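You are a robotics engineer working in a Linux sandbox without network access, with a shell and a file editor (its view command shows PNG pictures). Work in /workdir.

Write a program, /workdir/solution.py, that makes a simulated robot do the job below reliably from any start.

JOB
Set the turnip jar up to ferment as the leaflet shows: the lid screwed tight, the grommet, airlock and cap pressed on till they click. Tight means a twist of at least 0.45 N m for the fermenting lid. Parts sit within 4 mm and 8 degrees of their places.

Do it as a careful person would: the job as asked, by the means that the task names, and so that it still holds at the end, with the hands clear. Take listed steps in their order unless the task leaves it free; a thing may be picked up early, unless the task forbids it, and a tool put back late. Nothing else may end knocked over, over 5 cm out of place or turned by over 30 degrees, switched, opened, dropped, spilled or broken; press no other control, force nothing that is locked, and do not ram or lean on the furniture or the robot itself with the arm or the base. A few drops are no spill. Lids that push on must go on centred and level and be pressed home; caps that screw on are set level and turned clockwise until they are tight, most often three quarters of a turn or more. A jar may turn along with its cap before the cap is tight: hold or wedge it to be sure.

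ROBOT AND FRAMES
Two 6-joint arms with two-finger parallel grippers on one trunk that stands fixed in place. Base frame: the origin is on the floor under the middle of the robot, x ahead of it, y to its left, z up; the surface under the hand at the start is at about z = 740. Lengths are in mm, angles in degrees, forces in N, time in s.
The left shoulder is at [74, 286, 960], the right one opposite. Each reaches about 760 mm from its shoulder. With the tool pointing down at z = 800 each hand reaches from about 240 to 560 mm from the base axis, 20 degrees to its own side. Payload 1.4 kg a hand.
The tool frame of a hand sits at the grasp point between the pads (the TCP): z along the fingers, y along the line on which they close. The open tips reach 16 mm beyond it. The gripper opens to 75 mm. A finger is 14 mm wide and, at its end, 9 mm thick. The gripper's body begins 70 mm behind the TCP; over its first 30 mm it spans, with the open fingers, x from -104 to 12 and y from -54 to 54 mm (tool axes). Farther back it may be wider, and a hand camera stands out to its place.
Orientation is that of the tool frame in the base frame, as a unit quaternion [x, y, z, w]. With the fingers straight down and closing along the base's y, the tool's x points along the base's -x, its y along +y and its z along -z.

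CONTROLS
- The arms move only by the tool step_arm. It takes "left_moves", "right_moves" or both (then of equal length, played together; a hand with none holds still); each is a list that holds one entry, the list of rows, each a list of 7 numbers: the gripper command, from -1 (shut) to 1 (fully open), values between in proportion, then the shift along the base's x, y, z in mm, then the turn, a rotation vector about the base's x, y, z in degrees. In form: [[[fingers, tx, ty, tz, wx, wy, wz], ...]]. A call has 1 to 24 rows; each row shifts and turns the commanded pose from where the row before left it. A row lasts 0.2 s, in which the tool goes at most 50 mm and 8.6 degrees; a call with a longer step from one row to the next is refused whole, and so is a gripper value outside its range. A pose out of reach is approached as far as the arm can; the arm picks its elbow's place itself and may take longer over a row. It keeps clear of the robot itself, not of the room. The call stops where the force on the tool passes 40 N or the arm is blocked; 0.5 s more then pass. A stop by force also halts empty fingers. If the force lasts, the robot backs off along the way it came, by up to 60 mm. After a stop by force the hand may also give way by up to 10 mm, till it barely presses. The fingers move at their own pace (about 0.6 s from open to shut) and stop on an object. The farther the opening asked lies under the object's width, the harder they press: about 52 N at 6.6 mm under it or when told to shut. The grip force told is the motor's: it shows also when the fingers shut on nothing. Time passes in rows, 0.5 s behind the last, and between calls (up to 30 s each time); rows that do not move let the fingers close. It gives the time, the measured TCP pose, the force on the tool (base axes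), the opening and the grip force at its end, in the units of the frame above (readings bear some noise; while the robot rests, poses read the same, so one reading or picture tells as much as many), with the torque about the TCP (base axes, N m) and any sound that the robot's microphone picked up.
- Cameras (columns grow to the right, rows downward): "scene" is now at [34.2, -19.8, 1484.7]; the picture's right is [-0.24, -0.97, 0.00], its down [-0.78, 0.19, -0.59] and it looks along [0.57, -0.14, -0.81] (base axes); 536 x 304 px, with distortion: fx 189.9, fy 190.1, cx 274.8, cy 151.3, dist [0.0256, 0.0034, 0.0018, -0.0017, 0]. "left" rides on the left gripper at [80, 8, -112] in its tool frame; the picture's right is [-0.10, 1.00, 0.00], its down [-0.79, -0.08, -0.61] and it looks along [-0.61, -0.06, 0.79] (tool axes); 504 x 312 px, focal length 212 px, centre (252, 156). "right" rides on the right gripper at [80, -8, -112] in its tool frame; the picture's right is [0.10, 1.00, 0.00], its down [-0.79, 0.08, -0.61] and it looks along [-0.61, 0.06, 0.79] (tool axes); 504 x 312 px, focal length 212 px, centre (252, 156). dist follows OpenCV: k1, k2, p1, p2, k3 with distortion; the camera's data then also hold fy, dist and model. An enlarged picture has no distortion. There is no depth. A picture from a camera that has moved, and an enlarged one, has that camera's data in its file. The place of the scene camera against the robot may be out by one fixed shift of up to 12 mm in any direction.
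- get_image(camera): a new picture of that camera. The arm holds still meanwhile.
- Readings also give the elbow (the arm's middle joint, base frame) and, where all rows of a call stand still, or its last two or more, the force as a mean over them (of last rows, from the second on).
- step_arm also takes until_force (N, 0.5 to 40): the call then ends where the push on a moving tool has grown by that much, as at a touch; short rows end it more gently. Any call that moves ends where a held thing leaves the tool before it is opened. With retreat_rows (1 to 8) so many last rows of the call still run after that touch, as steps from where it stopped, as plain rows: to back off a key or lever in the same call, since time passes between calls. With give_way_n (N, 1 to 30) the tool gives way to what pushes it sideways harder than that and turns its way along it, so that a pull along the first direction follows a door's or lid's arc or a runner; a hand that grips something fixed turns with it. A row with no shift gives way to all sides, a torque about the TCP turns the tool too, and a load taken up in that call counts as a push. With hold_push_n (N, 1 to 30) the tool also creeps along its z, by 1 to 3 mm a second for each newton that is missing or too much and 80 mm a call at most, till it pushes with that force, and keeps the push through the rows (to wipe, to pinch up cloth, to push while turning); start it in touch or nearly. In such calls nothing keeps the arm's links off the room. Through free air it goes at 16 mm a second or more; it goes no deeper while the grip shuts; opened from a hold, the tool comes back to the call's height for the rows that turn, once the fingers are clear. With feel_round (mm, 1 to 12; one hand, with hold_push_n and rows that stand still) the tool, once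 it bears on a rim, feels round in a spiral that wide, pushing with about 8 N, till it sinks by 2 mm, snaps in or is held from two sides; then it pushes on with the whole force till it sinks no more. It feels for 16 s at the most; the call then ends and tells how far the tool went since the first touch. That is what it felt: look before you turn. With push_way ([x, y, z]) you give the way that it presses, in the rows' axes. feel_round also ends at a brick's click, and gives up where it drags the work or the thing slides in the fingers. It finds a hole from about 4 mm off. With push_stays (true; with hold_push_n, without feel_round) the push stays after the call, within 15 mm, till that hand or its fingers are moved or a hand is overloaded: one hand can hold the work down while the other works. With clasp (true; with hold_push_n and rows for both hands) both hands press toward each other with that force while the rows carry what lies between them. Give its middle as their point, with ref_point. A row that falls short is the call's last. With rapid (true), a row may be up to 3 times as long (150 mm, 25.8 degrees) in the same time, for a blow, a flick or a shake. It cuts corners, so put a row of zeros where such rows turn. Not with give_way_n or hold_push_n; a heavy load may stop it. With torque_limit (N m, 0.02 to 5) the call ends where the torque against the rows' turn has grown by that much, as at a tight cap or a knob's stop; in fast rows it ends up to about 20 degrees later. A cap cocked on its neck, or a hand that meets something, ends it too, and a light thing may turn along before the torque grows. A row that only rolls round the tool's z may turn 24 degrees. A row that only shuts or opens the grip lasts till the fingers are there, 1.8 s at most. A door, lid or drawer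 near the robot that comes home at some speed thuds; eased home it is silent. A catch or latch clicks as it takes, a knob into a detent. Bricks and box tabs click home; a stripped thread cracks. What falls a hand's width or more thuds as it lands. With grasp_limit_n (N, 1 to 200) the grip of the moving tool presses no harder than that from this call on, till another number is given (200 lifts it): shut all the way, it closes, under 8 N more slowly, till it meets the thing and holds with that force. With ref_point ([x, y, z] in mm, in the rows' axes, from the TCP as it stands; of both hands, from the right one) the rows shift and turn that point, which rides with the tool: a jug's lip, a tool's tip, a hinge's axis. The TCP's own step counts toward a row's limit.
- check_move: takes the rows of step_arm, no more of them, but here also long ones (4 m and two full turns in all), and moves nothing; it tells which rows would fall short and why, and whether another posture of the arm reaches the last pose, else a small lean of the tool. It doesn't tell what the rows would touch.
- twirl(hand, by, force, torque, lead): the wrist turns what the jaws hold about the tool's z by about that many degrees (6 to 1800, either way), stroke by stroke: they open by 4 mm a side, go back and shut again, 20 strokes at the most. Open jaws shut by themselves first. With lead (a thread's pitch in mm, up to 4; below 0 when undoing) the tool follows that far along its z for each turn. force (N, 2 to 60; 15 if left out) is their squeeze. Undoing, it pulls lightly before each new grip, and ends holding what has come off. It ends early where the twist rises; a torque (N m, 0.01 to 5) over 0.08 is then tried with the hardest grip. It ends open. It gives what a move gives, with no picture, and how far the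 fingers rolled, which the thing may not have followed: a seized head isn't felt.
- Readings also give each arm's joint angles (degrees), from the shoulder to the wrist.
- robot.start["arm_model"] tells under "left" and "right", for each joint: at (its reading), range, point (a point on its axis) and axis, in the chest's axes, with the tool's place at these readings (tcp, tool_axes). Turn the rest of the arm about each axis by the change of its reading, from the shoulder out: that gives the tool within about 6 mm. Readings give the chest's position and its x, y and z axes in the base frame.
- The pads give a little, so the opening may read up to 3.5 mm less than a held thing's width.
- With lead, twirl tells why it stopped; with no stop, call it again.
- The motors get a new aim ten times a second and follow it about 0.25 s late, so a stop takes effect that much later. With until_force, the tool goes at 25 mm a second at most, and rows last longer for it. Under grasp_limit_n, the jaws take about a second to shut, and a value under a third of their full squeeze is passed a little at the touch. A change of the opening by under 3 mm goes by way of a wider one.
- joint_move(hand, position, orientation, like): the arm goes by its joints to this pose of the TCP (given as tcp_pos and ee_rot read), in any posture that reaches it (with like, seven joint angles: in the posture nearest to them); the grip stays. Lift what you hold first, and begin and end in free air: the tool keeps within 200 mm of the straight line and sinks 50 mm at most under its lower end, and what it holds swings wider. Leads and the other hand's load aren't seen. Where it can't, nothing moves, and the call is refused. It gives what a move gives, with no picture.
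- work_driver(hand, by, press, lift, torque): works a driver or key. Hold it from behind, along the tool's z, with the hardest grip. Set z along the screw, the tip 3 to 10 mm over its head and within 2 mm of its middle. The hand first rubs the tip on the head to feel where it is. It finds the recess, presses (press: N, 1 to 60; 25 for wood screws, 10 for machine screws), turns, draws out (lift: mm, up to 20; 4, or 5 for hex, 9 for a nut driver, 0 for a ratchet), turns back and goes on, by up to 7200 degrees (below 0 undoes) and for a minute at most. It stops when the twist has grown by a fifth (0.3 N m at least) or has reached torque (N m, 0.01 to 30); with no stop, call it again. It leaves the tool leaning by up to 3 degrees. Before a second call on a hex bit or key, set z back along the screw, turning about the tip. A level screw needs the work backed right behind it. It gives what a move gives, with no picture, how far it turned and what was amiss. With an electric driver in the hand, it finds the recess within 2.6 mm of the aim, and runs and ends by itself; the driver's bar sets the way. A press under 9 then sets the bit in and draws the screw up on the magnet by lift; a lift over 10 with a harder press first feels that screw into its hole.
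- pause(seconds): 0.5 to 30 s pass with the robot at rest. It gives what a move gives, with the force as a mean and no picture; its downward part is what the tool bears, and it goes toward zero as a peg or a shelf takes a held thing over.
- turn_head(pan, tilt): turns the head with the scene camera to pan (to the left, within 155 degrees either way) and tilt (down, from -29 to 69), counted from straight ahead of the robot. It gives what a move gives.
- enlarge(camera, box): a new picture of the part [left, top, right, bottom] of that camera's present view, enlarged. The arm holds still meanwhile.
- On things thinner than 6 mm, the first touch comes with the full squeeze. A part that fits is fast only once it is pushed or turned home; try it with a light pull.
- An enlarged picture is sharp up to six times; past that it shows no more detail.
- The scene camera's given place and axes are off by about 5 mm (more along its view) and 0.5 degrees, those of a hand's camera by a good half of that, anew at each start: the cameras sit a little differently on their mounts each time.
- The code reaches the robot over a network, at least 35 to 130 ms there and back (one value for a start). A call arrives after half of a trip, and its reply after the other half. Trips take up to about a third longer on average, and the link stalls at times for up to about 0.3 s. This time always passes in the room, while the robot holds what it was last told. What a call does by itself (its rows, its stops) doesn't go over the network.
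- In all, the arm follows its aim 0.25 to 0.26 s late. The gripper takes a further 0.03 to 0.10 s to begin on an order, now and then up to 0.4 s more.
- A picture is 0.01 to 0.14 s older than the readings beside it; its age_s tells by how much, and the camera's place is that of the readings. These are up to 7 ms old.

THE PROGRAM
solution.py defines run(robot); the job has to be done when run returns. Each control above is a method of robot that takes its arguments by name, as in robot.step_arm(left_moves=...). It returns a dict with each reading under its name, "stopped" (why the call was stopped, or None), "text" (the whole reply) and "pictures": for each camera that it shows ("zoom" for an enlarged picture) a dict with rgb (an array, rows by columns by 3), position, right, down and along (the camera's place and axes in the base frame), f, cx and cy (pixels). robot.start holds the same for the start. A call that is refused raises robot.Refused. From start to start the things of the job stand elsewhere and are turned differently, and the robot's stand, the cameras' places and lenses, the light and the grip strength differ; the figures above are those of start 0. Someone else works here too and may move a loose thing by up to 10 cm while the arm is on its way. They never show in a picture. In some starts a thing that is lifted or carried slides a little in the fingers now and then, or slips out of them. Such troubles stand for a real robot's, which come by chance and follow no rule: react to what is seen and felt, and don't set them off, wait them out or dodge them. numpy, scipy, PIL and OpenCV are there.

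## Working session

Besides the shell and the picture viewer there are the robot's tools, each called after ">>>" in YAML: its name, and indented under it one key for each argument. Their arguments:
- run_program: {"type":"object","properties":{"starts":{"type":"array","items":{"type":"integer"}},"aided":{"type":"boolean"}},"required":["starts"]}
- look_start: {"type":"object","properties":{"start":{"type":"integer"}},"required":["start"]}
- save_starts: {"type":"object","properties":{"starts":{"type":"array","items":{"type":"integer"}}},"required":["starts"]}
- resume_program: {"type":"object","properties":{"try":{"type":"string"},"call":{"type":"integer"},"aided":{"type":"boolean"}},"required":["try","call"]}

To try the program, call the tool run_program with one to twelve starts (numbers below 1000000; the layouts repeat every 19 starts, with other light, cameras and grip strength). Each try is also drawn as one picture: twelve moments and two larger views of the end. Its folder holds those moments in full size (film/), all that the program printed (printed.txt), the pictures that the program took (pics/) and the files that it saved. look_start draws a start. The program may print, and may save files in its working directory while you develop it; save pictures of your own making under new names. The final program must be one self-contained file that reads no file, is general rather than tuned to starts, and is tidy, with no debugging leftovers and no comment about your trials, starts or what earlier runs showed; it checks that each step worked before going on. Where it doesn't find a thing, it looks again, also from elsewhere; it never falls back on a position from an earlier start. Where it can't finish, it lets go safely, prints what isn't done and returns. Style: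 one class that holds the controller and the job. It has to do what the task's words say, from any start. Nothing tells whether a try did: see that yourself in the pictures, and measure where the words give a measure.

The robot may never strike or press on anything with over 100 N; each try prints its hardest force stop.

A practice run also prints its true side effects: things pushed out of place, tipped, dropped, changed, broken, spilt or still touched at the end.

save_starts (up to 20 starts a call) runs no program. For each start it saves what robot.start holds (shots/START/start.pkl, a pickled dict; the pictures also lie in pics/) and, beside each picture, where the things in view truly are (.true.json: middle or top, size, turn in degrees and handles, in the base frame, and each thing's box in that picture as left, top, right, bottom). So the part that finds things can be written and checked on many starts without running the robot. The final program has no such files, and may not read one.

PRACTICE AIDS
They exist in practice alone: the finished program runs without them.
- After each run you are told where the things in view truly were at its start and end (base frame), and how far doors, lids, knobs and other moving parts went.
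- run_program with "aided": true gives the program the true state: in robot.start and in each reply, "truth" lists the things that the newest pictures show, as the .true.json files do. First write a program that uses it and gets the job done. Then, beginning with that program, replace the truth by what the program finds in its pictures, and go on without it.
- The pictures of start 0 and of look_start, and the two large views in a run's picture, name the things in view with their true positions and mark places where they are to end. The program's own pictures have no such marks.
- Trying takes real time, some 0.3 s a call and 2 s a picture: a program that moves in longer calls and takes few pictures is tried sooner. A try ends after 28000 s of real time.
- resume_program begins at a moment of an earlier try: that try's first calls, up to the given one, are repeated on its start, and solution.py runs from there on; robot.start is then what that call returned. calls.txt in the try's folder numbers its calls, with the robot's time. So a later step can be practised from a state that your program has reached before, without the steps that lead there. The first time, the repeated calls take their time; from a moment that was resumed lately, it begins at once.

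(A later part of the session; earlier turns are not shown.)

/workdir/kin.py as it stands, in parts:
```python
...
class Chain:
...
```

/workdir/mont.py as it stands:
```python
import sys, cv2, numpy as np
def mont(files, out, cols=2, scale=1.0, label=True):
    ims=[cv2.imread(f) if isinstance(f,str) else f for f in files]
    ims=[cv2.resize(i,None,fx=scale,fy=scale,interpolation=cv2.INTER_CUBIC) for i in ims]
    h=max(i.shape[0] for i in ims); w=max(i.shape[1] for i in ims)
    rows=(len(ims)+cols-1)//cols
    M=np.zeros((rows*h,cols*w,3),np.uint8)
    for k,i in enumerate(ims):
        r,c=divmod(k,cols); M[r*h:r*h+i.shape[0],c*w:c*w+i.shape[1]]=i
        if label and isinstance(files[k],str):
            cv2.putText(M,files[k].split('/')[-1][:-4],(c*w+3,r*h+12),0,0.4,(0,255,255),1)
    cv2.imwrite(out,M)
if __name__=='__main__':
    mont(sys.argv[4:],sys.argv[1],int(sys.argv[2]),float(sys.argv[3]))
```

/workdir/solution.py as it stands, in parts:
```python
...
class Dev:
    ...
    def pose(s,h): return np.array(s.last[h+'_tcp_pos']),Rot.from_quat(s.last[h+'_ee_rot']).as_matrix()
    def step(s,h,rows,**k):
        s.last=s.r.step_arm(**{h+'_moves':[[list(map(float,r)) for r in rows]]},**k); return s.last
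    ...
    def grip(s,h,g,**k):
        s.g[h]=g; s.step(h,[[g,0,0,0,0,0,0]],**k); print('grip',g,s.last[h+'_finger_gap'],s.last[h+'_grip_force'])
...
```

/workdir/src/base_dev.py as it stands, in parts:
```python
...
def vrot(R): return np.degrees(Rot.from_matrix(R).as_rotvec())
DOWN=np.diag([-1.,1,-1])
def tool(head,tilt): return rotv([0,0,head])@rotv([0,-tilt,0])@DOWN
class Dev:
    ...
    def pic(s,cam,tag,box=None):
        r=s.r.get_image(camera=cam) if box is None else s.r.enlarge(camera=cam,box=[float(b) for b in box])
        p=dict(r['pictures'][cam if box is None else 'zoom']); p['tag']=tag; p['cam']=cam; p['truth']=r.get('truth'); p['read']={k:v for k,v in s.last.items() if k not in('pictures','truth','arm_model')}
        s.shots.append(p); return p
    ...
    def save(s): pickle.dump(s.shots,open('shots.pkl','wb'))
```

```bash
cd /workdir; ls runs/003_start6; head -60 runs/003_start6/printed.txt | cut -c1-170; grep -n "^pic" runs/003_start6/printed.txt; python3 - <<'E'
import pickle,cv2
from mont import mont
S=pickle.load(open('runs/003_start6/shots.pkl','rb'))
ims=[s['rgb'][:,:,::-1].copy() for s in S if not s['tag'].endswith('full') and s['cam']!='scene']
mont(ims[:10],'tmp/a.png',4,1); mont(ims[10:],'tmp/b.png',4,1)
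E
```

```text
calls.txt
film
film.png
pics
printed.txt
shots.pkl
solution.py
go left [ 270  420 1000] err [-7.7 -3.1  0.1] [0.2 1.  1.1] F [-3.5, -2.6, -2.4] None q [-28.3, 1.8, 0.0, 98.3, 80.6, 90.6, -7.1]
go right [ 350 -300  900] err [-1.2  0.5  5.5] [0.2 0.4 1.4] F [1.3, -0.1, 1.9] None q [0.0, 6.7, 0.0, 113.7, 50.0, 89.5, -1.3]
zero [ 353.6 -298.4  905.3] [ 0.4 -0.6  0.4] [0.8, -0.7, 1.8] [0.07, 0.08, 0.08] 5.3
zero [ 353.5 -298.4  905.2] [ 0.4 -0.6  0.4] [1.2, -0.1, 1.5] [0.02, 0.03, 0.08] 6.1
zero [ 353.4 -298.3  905.2] [ 0.4 -0.6  0.4] [1.0, -0.1, 2.2] [0.04, 0.06, 0.09] 6.8
0 1 [ 353.5 -298.4  905.1] [ 0.4 -0.6  0.4] [0.5, -0.2, 2.8] [0.04, 0.09, 0.07] 7.6
0 1 [ 353.5 -298.4  905. ] [ 0.4 -0.6  0.4] [-0.4, 0.0, 1.8] [0.04, 0.07, 0.05] 8.3
0 1 [ 353.4 -298.8  905. ] [ 0.4 -0.6  0.3] [-1.9, -0.2, 2.0] [0.08, 0.07, 0.02] 9.1
0 1 [ 353.4 -298.8  905. ] [ 0.4 -0.6  0.3] [-1.2, 0.2, 1.2] [0.03, 0.04, 0.07] 9.8
0 1 [ 353.2 -299.   904.3] [ 0.4 -0.4  0.3] [-2.6, 0.1, 0.6] [0.04, 0.03, 0.01] 10.6
0 1 [ 353.1 -299.   903.5] [ 0.4 -0.2  0.3] [-2.2, -0.5, 1.1] [0.03, 0.03, 0.02] 11.4
0 -1 [ 353.1 -298.5  903.4] [ 0.4 -0.2  0.4] [-0.9, -1.2, 1.9] [0.07, 0.04, 0.06] 12.1
0 -1 [ 353.1 -298.9  903.4] [ 0.4 -0.2  0.3] [-0.5, 0.1, 1.3] [0.01, 0.02, 0.05] 12.9
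0 -1 [ 353.  -298.6  903.3] [ 0.4 -0.2  0.4] [1.1, -0.3, 0.8] [0.05, 0.04, 0.04] 13.6
0 -1 [ 353.  -298.6  903.3] [ 0.4 -0.2  0.4] [1.3, -0.4, 1.5] [0.05, 0.05, 0.06] 14.4
0 -1 [ 352.9 -298.6  903.2] [ 0.4 -0.2  0.4] [2.1, -0.7, 1.4] [0.07, 0.07, 0.02] 15.1
0 -1 [ 351.5 -298.5  902.2] [0.4 0.  0.4] [2.1, -0.5, 1.2] [0.01, 0.07, 0.04] 15.9
1 1 [ 350.4 -298.5  901.4] [0.4 0.2 0.4] [3.2, -1.1, 1.5] [0.04, 0.09, 0.05] 16.6
1 1 [ 350.3 -298.4  901.3] [0.4 0.2 0.4] [1.8, -1.3, 1.4] [0.02, 0.05, 0.03] 17.4
1 1 [ 350.1 -297.9  901.3] [0.6 0.2 0.3] [1.1, -1.3, 1.1] [0.03, 0.04, 0.07] 18.1
1 1 [ 350.3 -297.3  901.4] [0.6 0.2 0.3] [3.0, 0.2, 0.6] [0.02, 0.01, 0.08] 18.9
1 1 [ 350.1 -296.1  901.3] [0.6 0.2 0.3] [2.0, -1.1, 1.3] [0.04, 0.02, 0.07] 19.7
1 1 [ 350.2 -295.5  901.2] [0.6 0.2 0.3] [3.3, -1.7, 1.4] [0.03, 0.07, 0.06] 20.4
1 -1 [ 350.2 -295.4  901.2] [0.4 0.2 0.3] [3.2, -0.8, 1.0] [0.05, 0.07, 0.04] 21.2
1 -1 [ 350.1 -295.5  901.2] [0.4 0.2 0.3] [2.7, -0.1, 0.7] [0.05, 0.06, 0.03] 21.9
1 -1 [ 350.  -295.5  901.1] [0.4 0.2 0.3] [2.7, -0.4, 0.7] [0.05, 0.06, 0.01] 22.7
1 -1 [ 350.  -295.9  901.1] [0.4 0.2 0.2] [2.0, 0.2, 0.0] [0.05, 0.06, 0.03] 23.4
1 -1 [ 349.8 -296.6  901. ] [0.5 0.4 0. ] [1.9, 0.7, 0.4] [0.02, 0.04, 0.01] 24.2
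1 -1 [ 349.8 -297.   901. ] [ 0.4  0.4 -0.1] [1.2, 0.2, -0.3] [0.04, 0.01, -0.04] 24.9
2 1 [ 349.8 -297.   901. ] [ 0.4  0.4 -0.1] [2.3, -0.1, 0.2] [0.05, 0.01, -0.03] 25.7
2 1 [ 349.7 -297.   901. ] [ 0.4  0.4 -0.1] [-0.1, 0.1, 0.6] [0.01, 0.02, -0.04] 26.5
2 1 [ 349.7 -297.   901. ] [ 0.4  0.4 -0.1] [1.1, -0.5, 0.6] [0.04, 0.01, -0.01] 27.2
2 1 [ 349.7 -297.1  901.1] [ 0.4  0.4 -0.1] [0.1, 0.2, -0.6] [0.08, -0.01, -0.01] 28.0
2 1 [ 349.7 -297.2  901.1] [ 0.4  0.4 -0.1] [0.6, 1.2, 0.2] [0.01, -0.04, -0.03] 28.7
2 1 [ 349.7 -297.2  901.2] [ 0.4  0.4 -0.1] [0.2, 0.3, -1.7] [0.04, -0.03, -0.01] 29.5
2 -1 [ 349.8 -297.3  901.2] [ 0.4  0.4 -0.1] [1.2, 0.7, -1.8] [-0.01, -0.05, -0.02] 30.2
2 -1 [ 349.8 -297.3  901.2] [ 0.4  0.4 -0.1] [0.3, 0.6, -0.2] [0.05, 0.01, -0.03] 31.0
2 -1 [ 349.8 -297.4  901.2] [ 0.4  0.4 -0.1] [1.0, 0.8, -0.1] [0.04, 0.01, -0.02] 31.8
2 -1 [ 349.8 -297.3  901.2] [ 0.4  0.4 -0.1] [0.7, 1.0, -0.2] [0.03, 0.05, -0.02] 32.5
2 -1 [ 349.8 -297.4  901.2] [ 0.4  0.4 -0.1] [1.6, -0.2, 1.0] [0.04, 0.03, -0.01] 33.3
2 -1 [ 349.8 -297.4  901.1] [ 0.4  0.4 -0.1] [1.6, 0.2, 0.5] [0.06, 0.05, 0.0] 34.0
go right [ 400 -250  880] err [-9.4 -3.  -0.6] [0.2 1.1 1.2] F [-4.5, -0.7, -0.2] None q [7.6, 18.3, 0.0, 105.7, 47.0, 90.7, 6.4]
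go right [ 400 -250  880] err [ 0.4 -1.6  0.6] [-0.1 -0.1 -0.5] F [-4.0, -0.6, -1.1] None q [7.8, 19.3, 0.0, 104.0, 46.7, 91.6, 8.1]
go right [ 400 -250  880] err [ 1.1 -1.   0.8] [-0.2 -0.3 -0.6] F [-4.8, -1.7, 0.5] None q [8.0, 19.3, 0.0, 103.9, 46.6, 91.7, 8.4]
go right [ 400 -250  880] err [ 1.8 -0.2  0.1] [-0.2 -0.4 -0.5] F [-4.8, -1.7, 0.9] None q [8.1, 19.5, 0.0, 103.9, 46.4, 91.7, 8.3]
time_s: 37.5
left_tcp_pos: [265.2, 419.1, 1002.2]
left_ee_rot: [-0.178, 0.984, 0.003, -0.001]
left_force: [-2.5, -1.9, -1.0]
left_moment: [0.03, 0.0, 0.07]
left_finger_gap: 74.9
left_grip_force: 0.1
left_joint angles: [-28.4, 2.0, 0.0, 97.5, 80.5, 90.4, -7.9]
left_elbow: [88.8, 314.2, 1226.2]
right_tcp_pos: [401.8, -250.2, 880.1]
right_ee_rot: [0.004, 0.996, -0.002, 0.091]
right_force: [-4.8, -1.7, 0.9]
right_moment: [0.05, 0.05, 0.0]
right_finger_gap: 75.0
right_grip_force: 0.0
67:pic 1.0649831295013428
68:pic 0.5068166255950928
69:pic 0.4383971691131592
```

View /workdir/tmp/a.png

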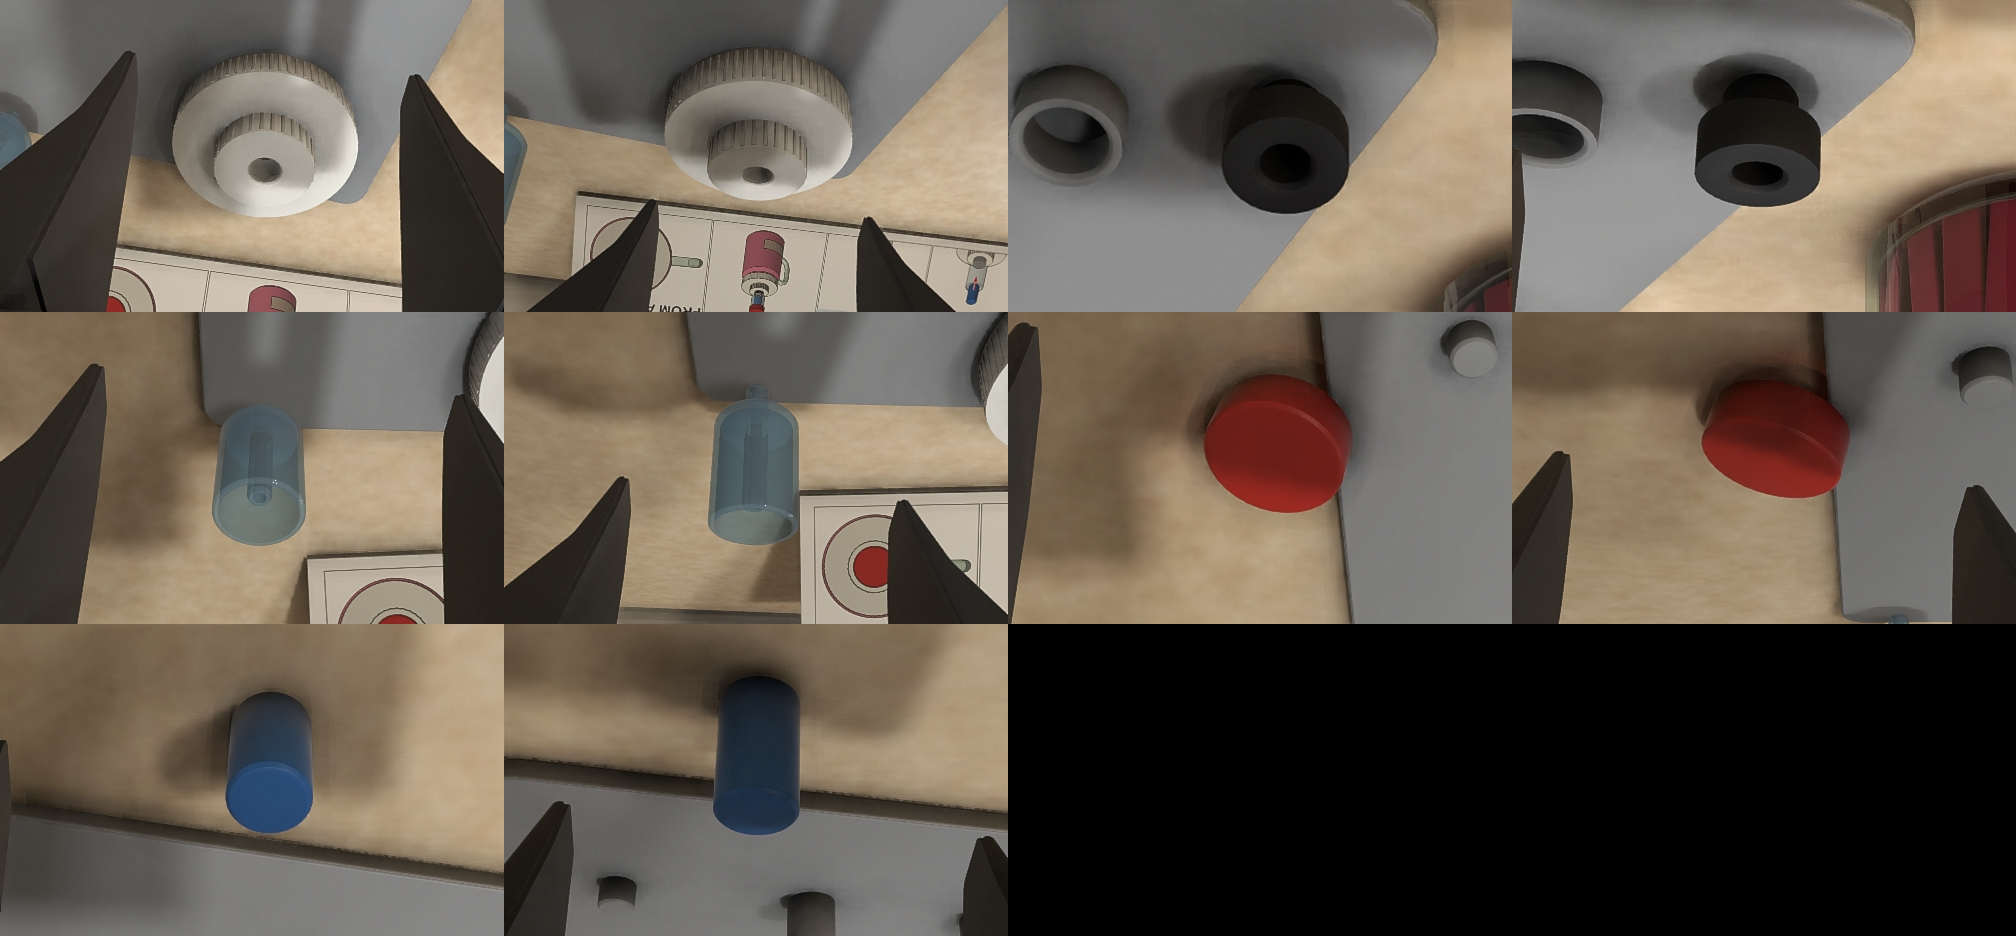

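View /workdir/tmp/b.png

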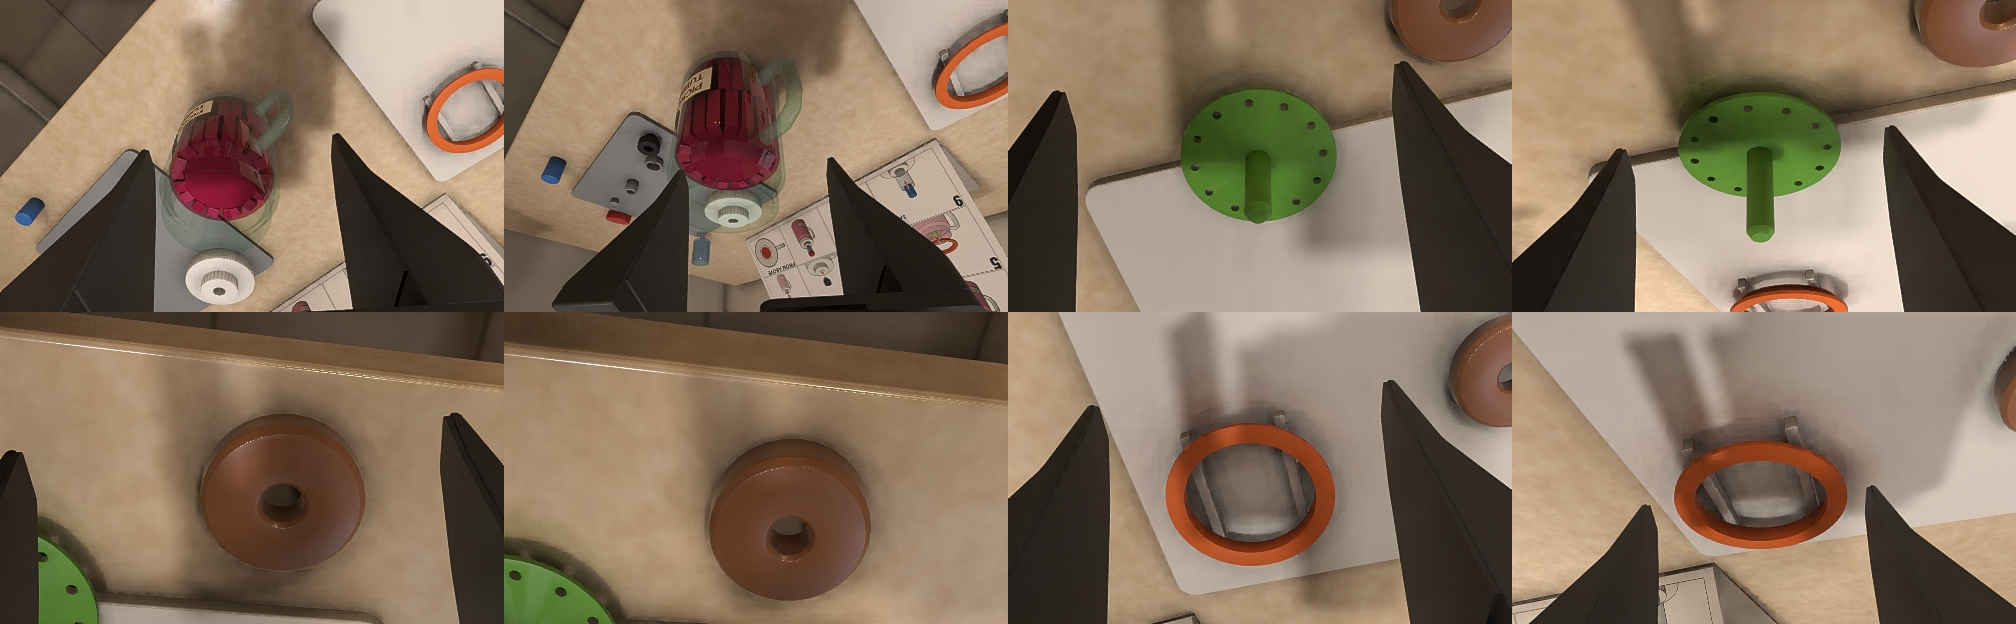

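```bash
cd /workdir; cat > src/kin_dev.py <<'E'
def rx(a): c,s=np.cos(a),np.sin(a); return np.array([[1,0,0],[0,c,-s],[0,s,c]])
def ry(a): c,s=np.cos(a),np.sin(a); return np.array([[c,0,s],[0,1,0],[-s,0,c]])
def rz(a): c,s=np.cos(a),np.sin(a); return np.array([[c,-s,0],[s,c,0],[0,0,1]])
SIDE={'left':1,'right':-1}
def fk(h,q,jac=False):
    sd=SIDE[h]; a=np.radians(q); P=[];A=[]
    p=np.array([60.,300*sd,960]); R=rz(-sd*a[0]); P.append(p);A.append([0,0,-sd])
    p=p+R@[20,0,0]; R=R@ry(a[1]); P.append(p);A.append(R[:,1])
    p=p+R@[0,0,264]; R=R@ry(a[2]-np.pi/2); P.append(p);A.append(R[:,1])
    p=p+R@[245,0,60]; R=R@ry(a[3]-np.pi/2); P.append(p);A.append(R[:,1])
    p=p+R@[0,0,-74]; R=R@rx(sd*(a[4]-np.pi/2)); P.append(p);A.append(sd*R[:,0])
    R=R@rz(sd*a[5]); P.append(p);A.append(sd*R[:,2])
    p=p+R@[-44,0,-166.3]; R=R@DOWN
    if not jac: return p,R
    A=np.array(A,float); return p,R,np.vstack([np.cross(A,p-np.array(P)).T,A.T])
def ik(h,p,R):
    sd=SIDE[h]; C=np.array(p)-R@[44,0,166.3]-[60,300*sd,960]; yaw=np.arctan2(C[1],C[0])
    M=rz(-yaw)@R@DOWN; z=M[:,2]
    pitch=np.arctan2(z[0],z[2]); roll=-np.arcsin(np.clip(z[1],-1,1))
    N=rx(-roll)@ry(-pitch)@M; spin=np.arctan2(N[1,0],N[0,0])
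    r=np.hypot(C[0],C[1])-20+74*np.sin(pitch); u=C[2]+74*np.cos(pitch); L=np.hypot(245,60); D=np.hypot(r,u)
    if D>264+L: return None
    inner=np.arccos((264**2+L*L-D*D)/(2*264*L)); q2=np.pi/2-np.arctan2(u,r)-np.arccos((264**2+D*D-L*L)/(2*264*D))
    q3=np.pi+np.arctan2(60,245)-inner
    return np.degrees([-sd*yaw,q2,q3,pitch-q2-q3+np.pi,np.pi/2+sd*roll,sd*spin])
class JDev(Dev):
    def __init__(s,robot):
        super().__init__(robot); s.cmd={h:s.q(h) for h in SIDE}; s.log=[]
    def q(s,h): return np.array(s.last[h+'_joint angles'])[[0,1,3,4,5,6]]
    def play(s,paths,**k):
        mv={}
        for h,path in paths.items():
            rows=[]; p0,R0=fk(h,s.cmd[h])
            for q in path:
                p,R=fk(h,q); rows.append([float(v) for v in (s.g[h],*(p-p0),*vrot(R@R0.T))]); p0,R0=p,R
            mv[h+'_moves']=[rows]; s.cmd[h]=np.array(path[-1],float)
        s.last=s.r.step_arm(**mv,**k)
        s.log.append(({h:s.cmd[h].copy() for h in SIDE},{k:v for k,v in s.last.items() if k not in('pictures','truth','text')}))
        if s.last['stopped']: print('STOP',s.last['stopped'])
    def jgo(s,T,hold=0,step=3.):
        n=int(max(1,max(np.ceil(np.abs(T[h]-s.cmd[h]).max()/step) for h in T)))
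        P={h:[s.cmd[h]+(T[h]-s.cmd[h])*min(1,(i+1)/n) for i in range(n+hold)] for h in T}
        for i in range(0,n+hold,24): s.play({h:P[h][i:i+24] for h in T})
E
cat src/base_dev.py src/kin_dev.py > devlib.py; python3 - <<'E'
from devlib import *
for s in (0,3):
  st=pickle.load(open(f'shots/{s}/start.pkl','rb'))
  from kin import Chain
  for h in SIDE:
    c=Chain(st['arm_model'][h],np.array(st['chest position'])); q=np.array([20,30,70,40,60,50.])
    p,R=fk(h,q); print(c.fk(q)[0]-p,vrot(c.fk(q)[1]@R.T),ik(h,p,R))
E
cp devlib.py solution.py; cat >> solution.py <<'E'
def run(robot):
    d=JDev(robot); rng=np.random.default_rng(0)
    for h in SIDE: print(d.cmd[h])
    for (x,y,z,hd,tl) in [(330,260,900,0,0),(450,200,860,15,25),(520,200,980,15,45),(400,330,860,60,20)]:
        T={h:ik(h,[x,y*sd,z],tool(-sd*hd,tl)) for h,sd in SIDE.items()}
        print(T); d.jgo(T,3)
        for sg in (1,-1):
            d.jgo({h:T[h]-sg*3 for h in T},3)
            for k in range(1,19):
                d.jgo({h:T[h]+sg*(-3+0.25*k) for h in T},0)
            d.last=robot.pause(seconds=3); d.log.append(({h:d.cmd[h].copy() for h in SIDE},{k:v for k,v in d.last.items() if k not in('pictures','truth','text')}))
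            d.pic('left','l'); d.pic('right','r')
        for k in range(8):
            d.jgo({h:T[h]+rng.uniform(-4,4,6) for h in T},3); d.pic('left','l'); d.pic('right','r')
    d.save(); pickle.dump(d.log,open('log.pkl','wb'))
E
```

```text
[-0.2 -0.2  0. ] [-0.  0. -0.] [20. 30. 70. 40. 60. 50.]
[-0.2 -0.1  0.1] [-0. -0.  0.] [20. 30. 70. 40. 60. 50.]
[-0.1 -0.  -0.1] [ 0. -0.  0.] [20. 30. 70. 40. 60. 50.]
[-0.1 -0.1 -0.1] [-0. -0. -0.] [20. 30. 70. 40. 60. 50.]
```

>>> run_program:
  starts: [6,1]
  aided: true

```text
start 6: the program crashed; ended at 4 s after 2 calls; force stops 0; side effects: none; picture: runs/004_start6/film.png
truly, at the start (base frame, mm): turnip jar middle [407.0, 32.0, 815.0], turned -81.0 degrees; pickle follower middle [366.0, 247.0, 772.0], turned -155.0 degrees; stoneware weight middle [507.0, 360.0, 755.0], turned -103.0 degrees; stoneware weight middle [309.0, 343.0, 747.0], turned 90.0 degrees; jar gasket middle [548.0, 224.0, 761.0], turned -88.0 degrees; airlock bell middle [319.0, -250.0, 757.0], turned 129.0 degrees; fermenting lid middle [567.0, -146.0, 766.0], turned -5.0 degrees; lid grommet middle [381.0, -104.0, 758.0], turned -91.0 degrees; airlock cup middle [607.0, -283.0, 782.0], turned -83.0 degrees; airlock cap middle [448.0, -335.0, 752.0], turned -151.0 degrees; white fermenting board middle [491.0, 277.0, 748.0], turned -88.0 degrees; grey fermenting board middle [482.0, -197.0, 754.0], turned -87.0 degrees
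truly, at the end (base frame, mm): turnip jar middle [407.0, 32.0, 815.0], turned -81.0 degrees; pickle follower middle [366.0, 247.0, 772.0], turned -155.0 degrees; stoneware weight middle [507.0, 360.0, 755.0], turned -103.0 degrees; stoneware weight middle [309.0, 343.0, 747.0], turned 90.0 degrees; jar gasket middle [548.0, 224.0, 761.0], turned -88.0 degrees; airlock bell middle [319.0, -250.0, 757.0], turned 129.0 degrees; fermenting lid middle [567.0, -146.0, 766.0], turned -5.0 degrees; lid grommet middle [381.0, -104.0, 758.0], turned -91.0 degrees; airlock cup middle [607.0, -283.0, 782.0], turned -83.0 degrees; airlock cap middle [448.0, -335.0, 752.0], turned -151.0 degrees; white fermenting board middle [491.0, 277.0, 748.0], turned -88.0 degrees; grey fermenting board middle [482.0, -197.0, 754.0], turned -87.0 degrees
[28.9 11.7 85.7 82.3 90.3 28.1]
[-30.1   5.5  93.9  81.   90.4 -29.5]
{'left': array([  7.3,  12.4, 109.3,  58.3,  90. ,   7.3]), 'right': array([  7.3,  12.4, 109.3,  58.3,  90. ,   7.3])}
Traceback (most recent call last):
  File "solution.py", line 82, in run
    d.jgo({h:T[h]-sg*3 for h in T},3)
    ~~~~~^^^^^^^^^^^^^^^^^^^^^^^^^^^^
  File "solution.py", line 74, in jgo
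    for i in range(0,n+hold,24): s.play({h:P[h][i:i+24] for h in T})
                                 ~~~~~~^^^^^^^^^^^^^^^^^^^^^^^^^^^^^
  File "solution.py", line 68, in play
    s.last=s.r.step_arm(**mv,**k)
           ~~~~~~~~~~~~^^^^^^^^^^
Refused: row 1 steps farther than a row can; nothing moved

start 1: the program crashed; ended at 4 s after 2 calls; force stops 0; side effects: none; picture: runs/004_start1/film.png
truly, at the start (base frame, mm): turnip jar middle [501.0, 50.0, 815.0], turned 91.0 degrees; pickle follower middle [522.0, 341.0, 772.0], turned 16.0 degrees; stoneware weight middle [287.0, 334.0, 755.0], turned 165.0 degrees; stoneware weight middle [331.0, 80.0, 747.0], turned 49.0 degrees; jar gasket middle [461.0, 231.0, 761.0], turned -94.0 degrees; airlock bell middle [278.0, -351.0, 757.0], turned -108.0 degrees; fermenting lid middle [451.0, -106.0, 766.0], turned 72.0 degrees; lid grommet middle [263.0, -111.0, 750.0], turned 93.0 degrees; airlock cup middle [511.0, -243.0, 782.0], turned 74.0 degrees; airlock cap middle [429.0, -252.0, 755.0], turned -124.0 degrees; white fermenting board middle [410.0, 290.0, 748.0], turned -94.0 degrees; grey fermenting board middle [428.0, -191.0, 754.0], turned -92.0 degrees
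truly, at the end (base frame, mm): turnip jar middle [501.0, 50.0, 815.0], turned 91.0 degrees; pickle follower middle [522.0, 341.0, 772.0], turned 16.0 degrees; stoneware weight middle [287.0, 334.0, 755.0], turned 165.0 degrees; stoneware weight middle [331.0, 80.0, 747.0], turned 49.0 degrees; jar gasket middle [461.0, 231.0, 761.0], turned -94.0 degrees; airlock bell middle [278.0, -351.0, 757.0], turned -108.0 degrees; fermenting lid middle [451.0, -106.0, 766.0], turned 72.0 degrees; lid grommet middle [263.0, -111.0, 750.0], turned 93.0 degrees; airlock cup middle [511.0, -243.0, 782.0], turned 74.0 degrees; airlock cap middle [429.0, -252.0, 755.0], turned -124.0 degrees; white fermenting board middle [410.0, 290.0, 748.0], turned -94.0 degrees; grey fermenting board middle [428.0, -191.0, 754.0], turned -92.0 degrees; fermenting leaflet middle [709.0, 124.0, 873.0], turned -96.0 degrees
[25.   5.4 93.4 81.  89.5 24.5]
[42.7 14.  83.2 82.7 90.3 41.9]
{'left': array([  7.3,  12.4, 109.3,  58.3,  90. ,   7.3]), 'right': array([  7.3,  12.4, 109.3,  58.3,  90. ,   7.3])}
Traceback (most recent call last):
  File "solution.py", line 82, in run
    d.jgo({h:T[h]-sg*3 for h in T},3)
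    ~~~~~^^^^^^^^^^^^^^^^^^^^^^^^^^^^
  File "solution.py", line 74, in jgo
    for i in range(0,n+hold,24): s.play({h:P[h][i:i+24] for h in T})
                                 ~~~~~~^^^^^^^^^^^^^^^^^^^^^^^^^^^^^
  File "solution.py", line 68, in play
    s.last=s.r.step_arm(**mv,**k)
           ~~~~~~~~~~~~^^^^^^^^^^
Refused: row 1 steps farther than a row can; nothing moved
```

```bash
cd /workdir; sed -i 's/        P={h:\[s.cmd/        n=max([n]+[int(np.ceil(np.abs(T[h]-s.cmd[h])[1:4].sum()\/6)) for h in T])\n        P={h:[s.cmd/' src/kin_dev.py solution.py; cat src/base_dev.py src/kin_dev.py > devlib.py
```

```text
(no output)
```

>>> run_program:
  starts: [6,1]
  aided: true

```text
start 6: the program ran to its end; ended at 227 s after 277 calls; force stops 0; side effects: none; picture: runs/005_start6/film.png
truly, at the start (base frame, mm): turnip jar middle [407.0, 32.0, 815.0], turned -81.0 degrees; pickle follower middle [366.0, 247.0, 772.0], turned -155.0 degrees; stoneware weight middle [507.0, 360.0, 755.0], turned -103.0 degrees; stoneware weight middle [309.0, 343.0, 747.0], turned 90.0 degrees; jar gasket middle [548.0, 224.0, 761.0], turned -88.0 degrees; airlock bell middle [319.0, -250.0, 757.0], turned 129.0 degrees; fermenting lid middle [567.0, -146.0, 766.0], turned -5.0 degrees; lid grommet middle [381.0, -104.0, 758.0], turned -91.0 degrees; airlock cup middle [607.0, -283.0, 782.0], turned -83.0 degrees; airlock cap middle [448.0, -335.0, 752.0], turned -151.0 degrees; white fermenting board middle [491.0, 277.0, 748.0], turned -88.0 degrees; grey fermenting board middle [482.0, -197.0, 754.0], turned -87.0 degrees
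truly, at the end (base frame, mm): turnip jar middle [407.0, 32.0, 815.0], turned -81.0 degrees; pickle follower middle [366.0, 247.0, 772.0], turned -155.0 degrees; stoneware weight middle [507.0, 360.0, 755.0], turned -103.0 degrees; stoneware weight middle [309.0, 343.0, 747.0], turned 90.0 degrees; jar gasket middle [548.0, 224.0, 761.0], turned -88.0 degrees; airlock bell middle [319.0, -250.0, 757.0], turned 129.0 degrees; fermenting lid middle [567.0, -146.0, 766.0], turned -5.0 degrees; lid grommet middle [381.0, -104.0, 758.0], turned -91.0 degrees; airlock cup middle [607.0, -283.0, 782.0], turned -83.0 degrees; airlock cap middle [448.0, -335.0, 752.0], turned -151.0 degrees; white fermenting board middle [491.0, 277.0, 748.0], turned -88.0 degrees; grey fermenting board middle [482.0, -197.0, 754.0], turned -87.0 degrees
[28.9 11.7 85.7 82.3 90.3 28.1]
[-30.1   5.5  93.9  81.   90.4 -29.5]
{'left': array([  7.3,  12.4, 109.3,  58.3,  90. ,   7.3]), 'right': array([  7.3,  12.4, 109.3,  58.3,  90. ,   7.3])}
{'left': array([ 14.3,  20.9, 108.8,  25.3,  89.7,  -0.6]), 'right': array([ 14.3,  20.9, 108.8,  25.3,  89.7,  -0.6])}
{'left': array([11.6, 13.7, 98.2, 23.2, 87.6, -2.4]), 'right': array([11.6, 13.7, 98.2, 23.2, 87.6, -2.4])}
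{'left': array([ -7.5,  16.9, 112.2,  43. ,  71.6, -66.2]), 'right': array([ -7.5,  16.9, 112.2,  43. ,  71.6, -66.2])}

start 1: the program ran to its end; ended at 230 s after 277 calls; force stops 0; side effects: none; picture: runs/005_start1/film.png
truly, at the start (base frame, mm): turnip jar middle [501.0, 50.0, 815.0], turned 91.0 degrees; pickle follower middle [522.0, 341.0, 772.0], turned 16.0 degrees; stoneware weight middle [287.0, 334.0, 755.0], turned 165.0 degrees; stoneware weight middle [331.0, 80.0, 747.0], turned 49.0 degrees; jar gasket middle [461.0, 231.0, 761.0], turned -94.0 degrees; airlock bell middle [278.0, -351.0, 757.0], turned -108.0 degrees; fermenting lid middle [451.0, -106.0, 766.0], turned 72.0 degrees; lid grommet middle [263.0, -111.0, 750.0], turned 93.0 degrees; airlock cup middle [511.0, -243.0, 782.0], turned 74.0 degrees; airlock cap middle [429.0, -252.0, 755.0], turned -124.0 degrees; white fermenting board middle [410.0, 290.0, 748.0], turned -94.0 degrees; grey fermenting board middle [428.0, -191.0, 754.0], turned -92.0 degrees
truly, at the end (base frame, mm): turnip jar middle [501.0, 50.0, 815.0], turned 91.0 degrees; pickle follower middle [522.0, 341.0, 772.0], turned 16.0 degrees; stoneware weight middle [287.0, 334.0, 755.0], turned 165.0 degrees; stoneware weight middle [331.0, 80.0, 747.0], turned 49.0 degrees; jar gasket middle [461.0, 231.0, 761.0], turned -94.0 degrees; airlock bell middle [278.0, -351.0, 757.0], turned -108.0 degrees; fermenting lid middle [451.0, -106.0, 766.0], turned 72.0 degrees; lid grommet middle [263.0, -111.0, 750.0], turned 93.0 degrees; airlock cup middle [511.0, -243.0, 782.0], turned 74.0 degrees; airlock cap middle [429.0, -252.0, 755.0], turned -124.0 degrees; white fermenting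 board middle [410.0, 290.0, 748.0], turned -94.0 degrees; grey fermenting board middle [428.0, -191.0, 754.0], turned -92.0 degrees; fermenting leaflet middle [709.0, 124.0, 873.0], turned -96.0 degrees
[25.   5.4 93.4 81.  89.5 24.5]
[42.7 14.  83.2 82.7 90.3 41.9]
{'left': array([  7.3,  12.4, 109.3,  58.3,  90. ,   7.3]), 'right': array([  7.3,  12.4, 109.3,  58.3,  90. ,   7.3])}
{'left': array([ 14.3,  20.9, 108.8,  25.3,  89.7,  -0.6]), 'right': array([ 14.3,  20.9, 108.8,  25.3,  89.7,  -0.6])}
{'left': array([11.6, 13.7, 98.2, 23.2, 87.6, -2.4]), 'right': array([11.6, 13.7, 98.2, 23.2, 87.6, -2.4])}
{'left': array([ -7.5,  16.9, 112.2,  43. ,  71.6, -66.2]), 'right': array([ -7.5,  16.9, 112.2,  43. ,  71.6, -66.2])}
```

```bash
cd /workdir; python3 -c "import matplotlib; print(matplotlib.__version__)"; python3 - <<'E'
from devlib import *
np.set_printoptions(precision=2)
for run in('005_start6','005_start1'):
  L=pickle.load(open(f'runs/{run}/log.pkl','rb'))
  for h in SIDE:
    E=[];T=[]
    for c,r in L:
        q=np.array(r[h+'_joint angles'])[[0,1,3,4,5,6]]; J=fk(h,q,True)[2]; J[:3]/=1000
        tau=J.T@np.r_[r[h+'_force'],r[h+'_moment']]; E.append(q-c[h]);T.append(tau)
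    E=np.array(E);T=np.array(T)
    print(run,h,'kp',np.array([np.polyfit(np.radians(E[:,i]),T[:,i],1)[0] for i in range(6)]),'off',np.array([np.polyfit(T[:,i],E[:,i],1)[1] for i in range(6)]))
    idx=[i for i in range(1,len(L)) if L[i][1]['time_s']-L[i-1][1]['time_s']>2.9 and np.all(L[i][0][h]==L[i-1][0][h])]
    for a,b in zip(idx[::2],idx[1::2]): print('   half',(E[b-1]-E[a-1])/2,'mid',(E[b-1]+E[a-1])/2,'creep',E[a]-E[a-1])
    if run=='005_start6' and h=='left':
        a=idx[2]
        for i in range(a-19,a+1): print(E[i]+L[i][0][h]-L[a-7][0][h],L[i][0][h][0]-L[a-7][0][h][0])
E
```

```text
005_start6 left kp [33.19 24.51 44.91 12.5  -6.98  6.36] off [ 0.01 -0.06 -0.09  0.13  0.09  0.  ]
   half [0.5  1.4  0.85 0.6  0.8  0.85] mid [ 0.04  0.34 -0.06 -0.03  0.    0.09] creep [0.1 0.  0.1 0.  0.2 0.1]
   half [0.55 1.5  0.85 0.75 0.8  0.95] mid [ 0.02  0.12  0.14  0.04 -0.12  0.06] creep [0.1 0.  0.  0.1 0.2 0.1]
   half [0.45 1.6  1.   0.85 0.7  0.75] mid [-0.1   0.14  0.22 -0.06 -0.03  0.12] creep [0.2 0.1 0.1 0.3 0.3 0. ]
   half [0.35 1.25 0.85 0.7  0.6  0.65] mid [-0.2   0.12 -0.02  0.55  0.01 -0.19] creep [0.1 0.  0.1 0.  0.  0. ]
[-2.63 -1.58 -2.11 -2.21 -2.12 -2.19] -3.0
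[-2.53 -1.58 -2.11 -2.21 -2.12 -2.09] -2.75
[-2.43 -1.58 -2.01 -2.21 -2.12 -2.09] -2.5
[-2.43 -1.58 -2.01 -2.21 -2.12 -2.09] -2.25
[-2.23 -1.58 -2.01 -2.21 -2.02 -1.99] -2.0
[-2.13 -1.58 -2.01 -2.21 -2.02 -1.99] -1.75
[-2.03 -1.48 -2.01 -2.21 -2.02 -1.99] -1.5
[-1.53 -1.48 -2.01 -2.01 -1.72 -1.89] -1.25
[-1.33 -1.48 -1.91 -1.61 -1.52 -1.79] -1.0
[-1.23 -1.48 -1.51 -1.61 -1.42 -1.59] -0.75
[-0.83 -1.38 -1.41 -1.31 -1.12 -1.39] -0.5
[-0.63 -1.38 -1.31 -0.81 -0.62 -0.79] -0.25
[-0.33 -1.38 -0.91 -0.61 -0.42 -0.49] 0.0
[-0.33 -1.08 -0.21 -0.51 -0.42 -0.39] 0.25
[-0.23 -0.48 -0.21 -0.11 -0.32 -0.29] 0.5
[ 0.17 -0.48 -0.21  0.09 -0.12  0.01] 0.75
[ 0.47 -0.18  0.09  0.49  0.48  0.11] 1.0
[0.77 0.12 0.29 0.59 0.58 0.41] 1.25
[0.97 0.12 0.79 0.79 0.58 0.61] 1.5
[1.07 0.12 0.79 0.89 0.78 0.71] 1.5
005_start6 right kp [30.9  29.43 40.44  5.75 -5.01  6.28] off [-0.    0.1   0.03  0.04  0.03 -0.  ]
   half [0.5  1.15 1.   0.9  0.75 0.75] mid [-0.06  0.19  0.29 -0.03  0.05 -0.11] creep [0.1 0.1 0.1 0.1 0.  0. ]
   half [0.55 1.45 0.9  1.2  0.85 0.9 ] mid [ 0.02  0.07  0.39 -0.01 -0.07  0.01] creep [0.1 0.2 0.  0.1 0.1 0. ]
   half [0.5  1.35 1.05 1.2  0.85 0.85] mid [ 0.15  0.49 -0.23  0.19  0.02 -0.08] creep [0.1 0.  0.1 0.1 0.  0.1]
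   half [0.35 1.2  1.   1.05 0.65 0.55] mid [-0.1   0.37  0.13  0.2   0.06 -0.19] creep [0.  0.  0.1 0.  0.  0.1]
005_start1 left kp [31.35 28.4  41.53  9.31 -5.05  6.  ] off [-0.01  0.    0.    0.02 -0.03 -0.11]
   half [0.5  1.25 0.75 0.9  0.7  0.65] mid [-0.16  0.09  0.14 -0.03 -0.1  -0.31] creep [0.  0.  0.1 0.1 0.  0. ]
   half [0.5  1.5  0.8  1.   0.75 0.5 ] mid [-0.03  0.32  0.09  0.19 -0.07 -0.09] creep [0.1 0.1 0.  0.2 0.  0. ]
   half [0.45 1.35 1.15 1.05 0.7  0.8 ] mid [ 0.    0.19  0.17 -0.06 -0.13 -0.13] creep [0.  0.  0.3 0.  0.  0. ]
   half [0.55 1.3  0.65 0.85 0.85 0.8 ] mid [-0.1   0.37 -0.12  0.4  -0.14 -0.34] creep [0.  0.  0.  0.1 0.1 0. ]
005_start1 right kp [28.41 25.86 42.91  4.98 -4.71  5.92] off [ 0.07 -0.05  0.13 -0.05  0.1   0.02]
   half [0.55 0.95 0.95 0.6  0.8  0.6 ] mid [0.09 0.19 0.24 0.07 0.   0.04] creep [0.  0.  0.1 0.  0.  0. ]
   half [0.4  1.2  0.95 0.7  0.55 0.45] mid [-0.03  0.22  0.04 -0.01 -0.07 -0.04] creep [0.1 0.  0.1 0.1 0.1 0.1]
   half [0.55 1.2  1.1  0.9  0.8  0.65] mid [ 0.1   0.34  0.22  0.09  0.07 -0.08] creep [0.1 0.1 0.  0.3 0.2 0. ]
   half [0.5  1.2  0.8  0.7  0.8  0.65] mid [-0.05 -0.03  0.43 -0.05  0.11  0.11] creep [0.1 0.  0.  0.1 0.1 0.1]Traceback (most recent call last):
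  File "<string>", line 1, in <module>
    import matplotlib; print(matplotlib.__version__)
    ^^^^^^^^^^^^^^^^^
ModuleNotFoundError: No module named 'matplotlib'
```

```bash
cd /workdir; python3 - <<'E'
from devlib import *
from scipy.optimize import least_squares
np.set_printoptions(precision=2)
D=[]
for run in('005_start6','005_start1'):
  L=pickle.load(open(f'runs/{run}/log.pkl','rb'))
  for h in SIDE:
    for c,r in L:
        q=np.array(r[h+'_joint angles'])[[0,1,3,4,5,6]]; J=fk(h,q,True)[2]; J[:3]/=1000
        D.append((J,np.radians(q-c[h]),np.r_[r[h+'_force'],r[h+'_moment']]))
Js=np.array([d[0] for d in D]);E=np.array([d[1] for d in D]);W=np.array([d[2] for d in D])
def fit(name,G):
    # wrench = G @ diag(k) E
    for sl,nm in((slice(0,3),'F'),(slice(3,6),'M')):
        A=(G*E[:,None,:])[:,sl].reshape(-1,6); b=W[:,sl].ravel()
        k=np.linalg.lstsq(A,b,rcond=None)[0]; print(name,nm,k,'res',np.std(b-A@k).round(3),np.std(b).round(3))
fit('inv',np.linalg.inv(Js.transpose(0,2,1)))
for s in(0.1,0.3):
  Jw=Js.copy(); Jw[:,3:]*=s
  for lam in(0.01,0.03,0.1):
    G=np.linalg.inv(Jw@Jw.transpose(0,2,1)+lam**2*np.eye(6))@Jw; G[:,3:]*=s; fit(f'damp {s} {lam}',G)
G=np.concatenate([np.linalg.pinv(Js[:,:3].transpose(0,2,1)),np.linalg.pinv(Js[:,3:].transpose(0,2,1))],1); fit('sep',G)
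E
```

```text
inv F [25.32 25.7  24.33 -3.43  7.51  5.19] res 0.776 1.448
inv M [-3.28  0.42 -0.52  1.96  2.85  3.8 ] res 0.026 0.052
damp 0.1 0.01 F [25.55 26.12 25.06 -3.1   7.67  5.35] res 0.776 1.448
damp 0.1 0.01 M [-3.3   0.42 -0.55  2.06  2.9   3.86] res 0.026 0.052
damp 0.1 0.03 F [27.35 28.95 29.82 -0.21  8.58  6.58] res 0.779 1.448
damp 0.1 0.03 M [-3.42  0.46 -0.74  2.87  3.31  4.3 ] res 0.025 0.052
damp 0.1 0.1 F [36.56 36.36 41.58  6.08  0.18 13.78] res 0.854 1.448
damp 0.1 0.1 M [-4.48  0.86 -3.25 11.04  7.74  8.58] res 0.025 0.052
damp 0.3 0.01 F [25.39 25.81 24.5  -3.37  7.53  5.22] res 0.776 1.448
damp 0.3 0.01 M [-3.28  0.42 -0.53  1.98  2.86  3.81] res 0.026 0.052
damp 0.3 0.03 F [25.93 26.66 25.86 -2.95  7.65  5.49] res 0.775 1.448
damp 0.3 0.03 M [-3.3   0.44 -0.57  2.11  2.91  3.88] res 0.026 0.052
damp 0.3 0.1 F [31.96 34.88 38.27  2.05  8.02  8.28] res 0.783 1.448
damp 0.3 0.1 M [-3.45  0.59 -1.11  3.44  3.48  4.55] res 0.025 0.052
sep F [37.74 28.64 43.2   0.12 -8.65 -2.55] res 0.918 1.448
sep M [-3.45  0.21  1.82  9.73  4.01  5.28] res 0.025 0.052
```

```bash
cd /workdir; cp devlib.py solution.py; cat >> solution.py <<'E'
def run(robot):
    d=JDev(robot); rng=np.random.default_rng(0); np.set_printoptions(precision=2)
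    DB=np.array([.5,1.3,.95,.85,.75,.7]); SG=np.array([1,1,-1,1,1,1])
    T0={h:ik(h,[450,200*sd,900],tool(-sd*15,25)) for h,sd in SIDE.items()}
    d.jgo(T0,3)
    for name,hp,a0,a1,n in [('h1',1,2.2,0.6,14),('h1b',1,3.0,0.8,22),('h2',2,1.6,0.6,22),('h2s',2,1.5,0.7,12),('h1c',1,1.6,0.8,8)]:
        errs=[];pe=[]
        for k in range(6):
            T={h:T0[h]+rng.uniform(-2.5,2.5,6) for h in SIDE}
            d.jgo(T,0)
            P={h:[T[h]]*(2*n) for h in SIDE}
            amp=np.linspace(a0,a1,n); amp[0]*=0.5
            P={h:[T[h]+DB*SG*amp[i]*(1 if (i//hp)%2==0 else -1) for i in range(n)]+[T[h]] for h in SIDE}
            try: d.play(P)
            except robot.Refused as e: print(e); break
            for h in SIDE: errs.append(d.q(h)-T[h]); pe.append(d.pose(h)[0]-fk(h,T[h])[0])
        errs=np.array(errs).reshape(-1,2,6); pe=np.array(pe).reshape(-1,2,3)
        print(name,'mean',errs.mean(0).ravel(),'\n   sd',errs.std(0).ravel(),'\n   pos',pe.mean(0).ravel(),pe.std(0).ravel())
    # contact
    h='right'; d.jgo({'left':ik('left',[270,420,1000],tool(20,0))}); d.grip(h,-1)
    for tl in (0,35):
        R=tool(-25,tl); X=np.array([400,-480,800.]); d.jgo({h:ik(h,X,R)},2); print('tilt',tl)
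        for z in list(range(770,700,-6)):
            X[2]=z; d.jgo({h:ik(h,X,R)},2); print(z,d.pose(h)[0],d.q(h)-d.cmd[h],d.last[h+'_force'],d.last[h+'_moment'])
            if d.last['stopped'] or d.last[h+'_force'][2]>25: break
        X[2]=775; d.jgo({h:ik(h,X,R)},2); print(d.pose(h)[0],d.q(h)-d.cmd[h])
    d.step(h,[[-1,0,0,-5,0,0,0]]*10,until_force=4); print(d.last['stopped'],d.pose(h),d.last[h+'_force'])
    d.step(h,[[-1,0,0,0,0,0,0]]*15,hold_push_n=15,push_way=[0,0,-1]); print(d.last['stopped'],d.pose(h),d.last[h+'_force']); print(d.last['text'])
    d.step(h,[[-1,0,0,0,0,0,0]]*3); print(d.last['stopped'],d.pose(h),d.last[h+'_force'])
    d.step(h,[[-1,0,0,10,0,0,0]]*5); print(d.last['stopped'],d.pose(h),d.last[h+'_force'])
    pickle.dump(d.log,open('log.pkl','wb'))
E
```

```text
(no output)
```

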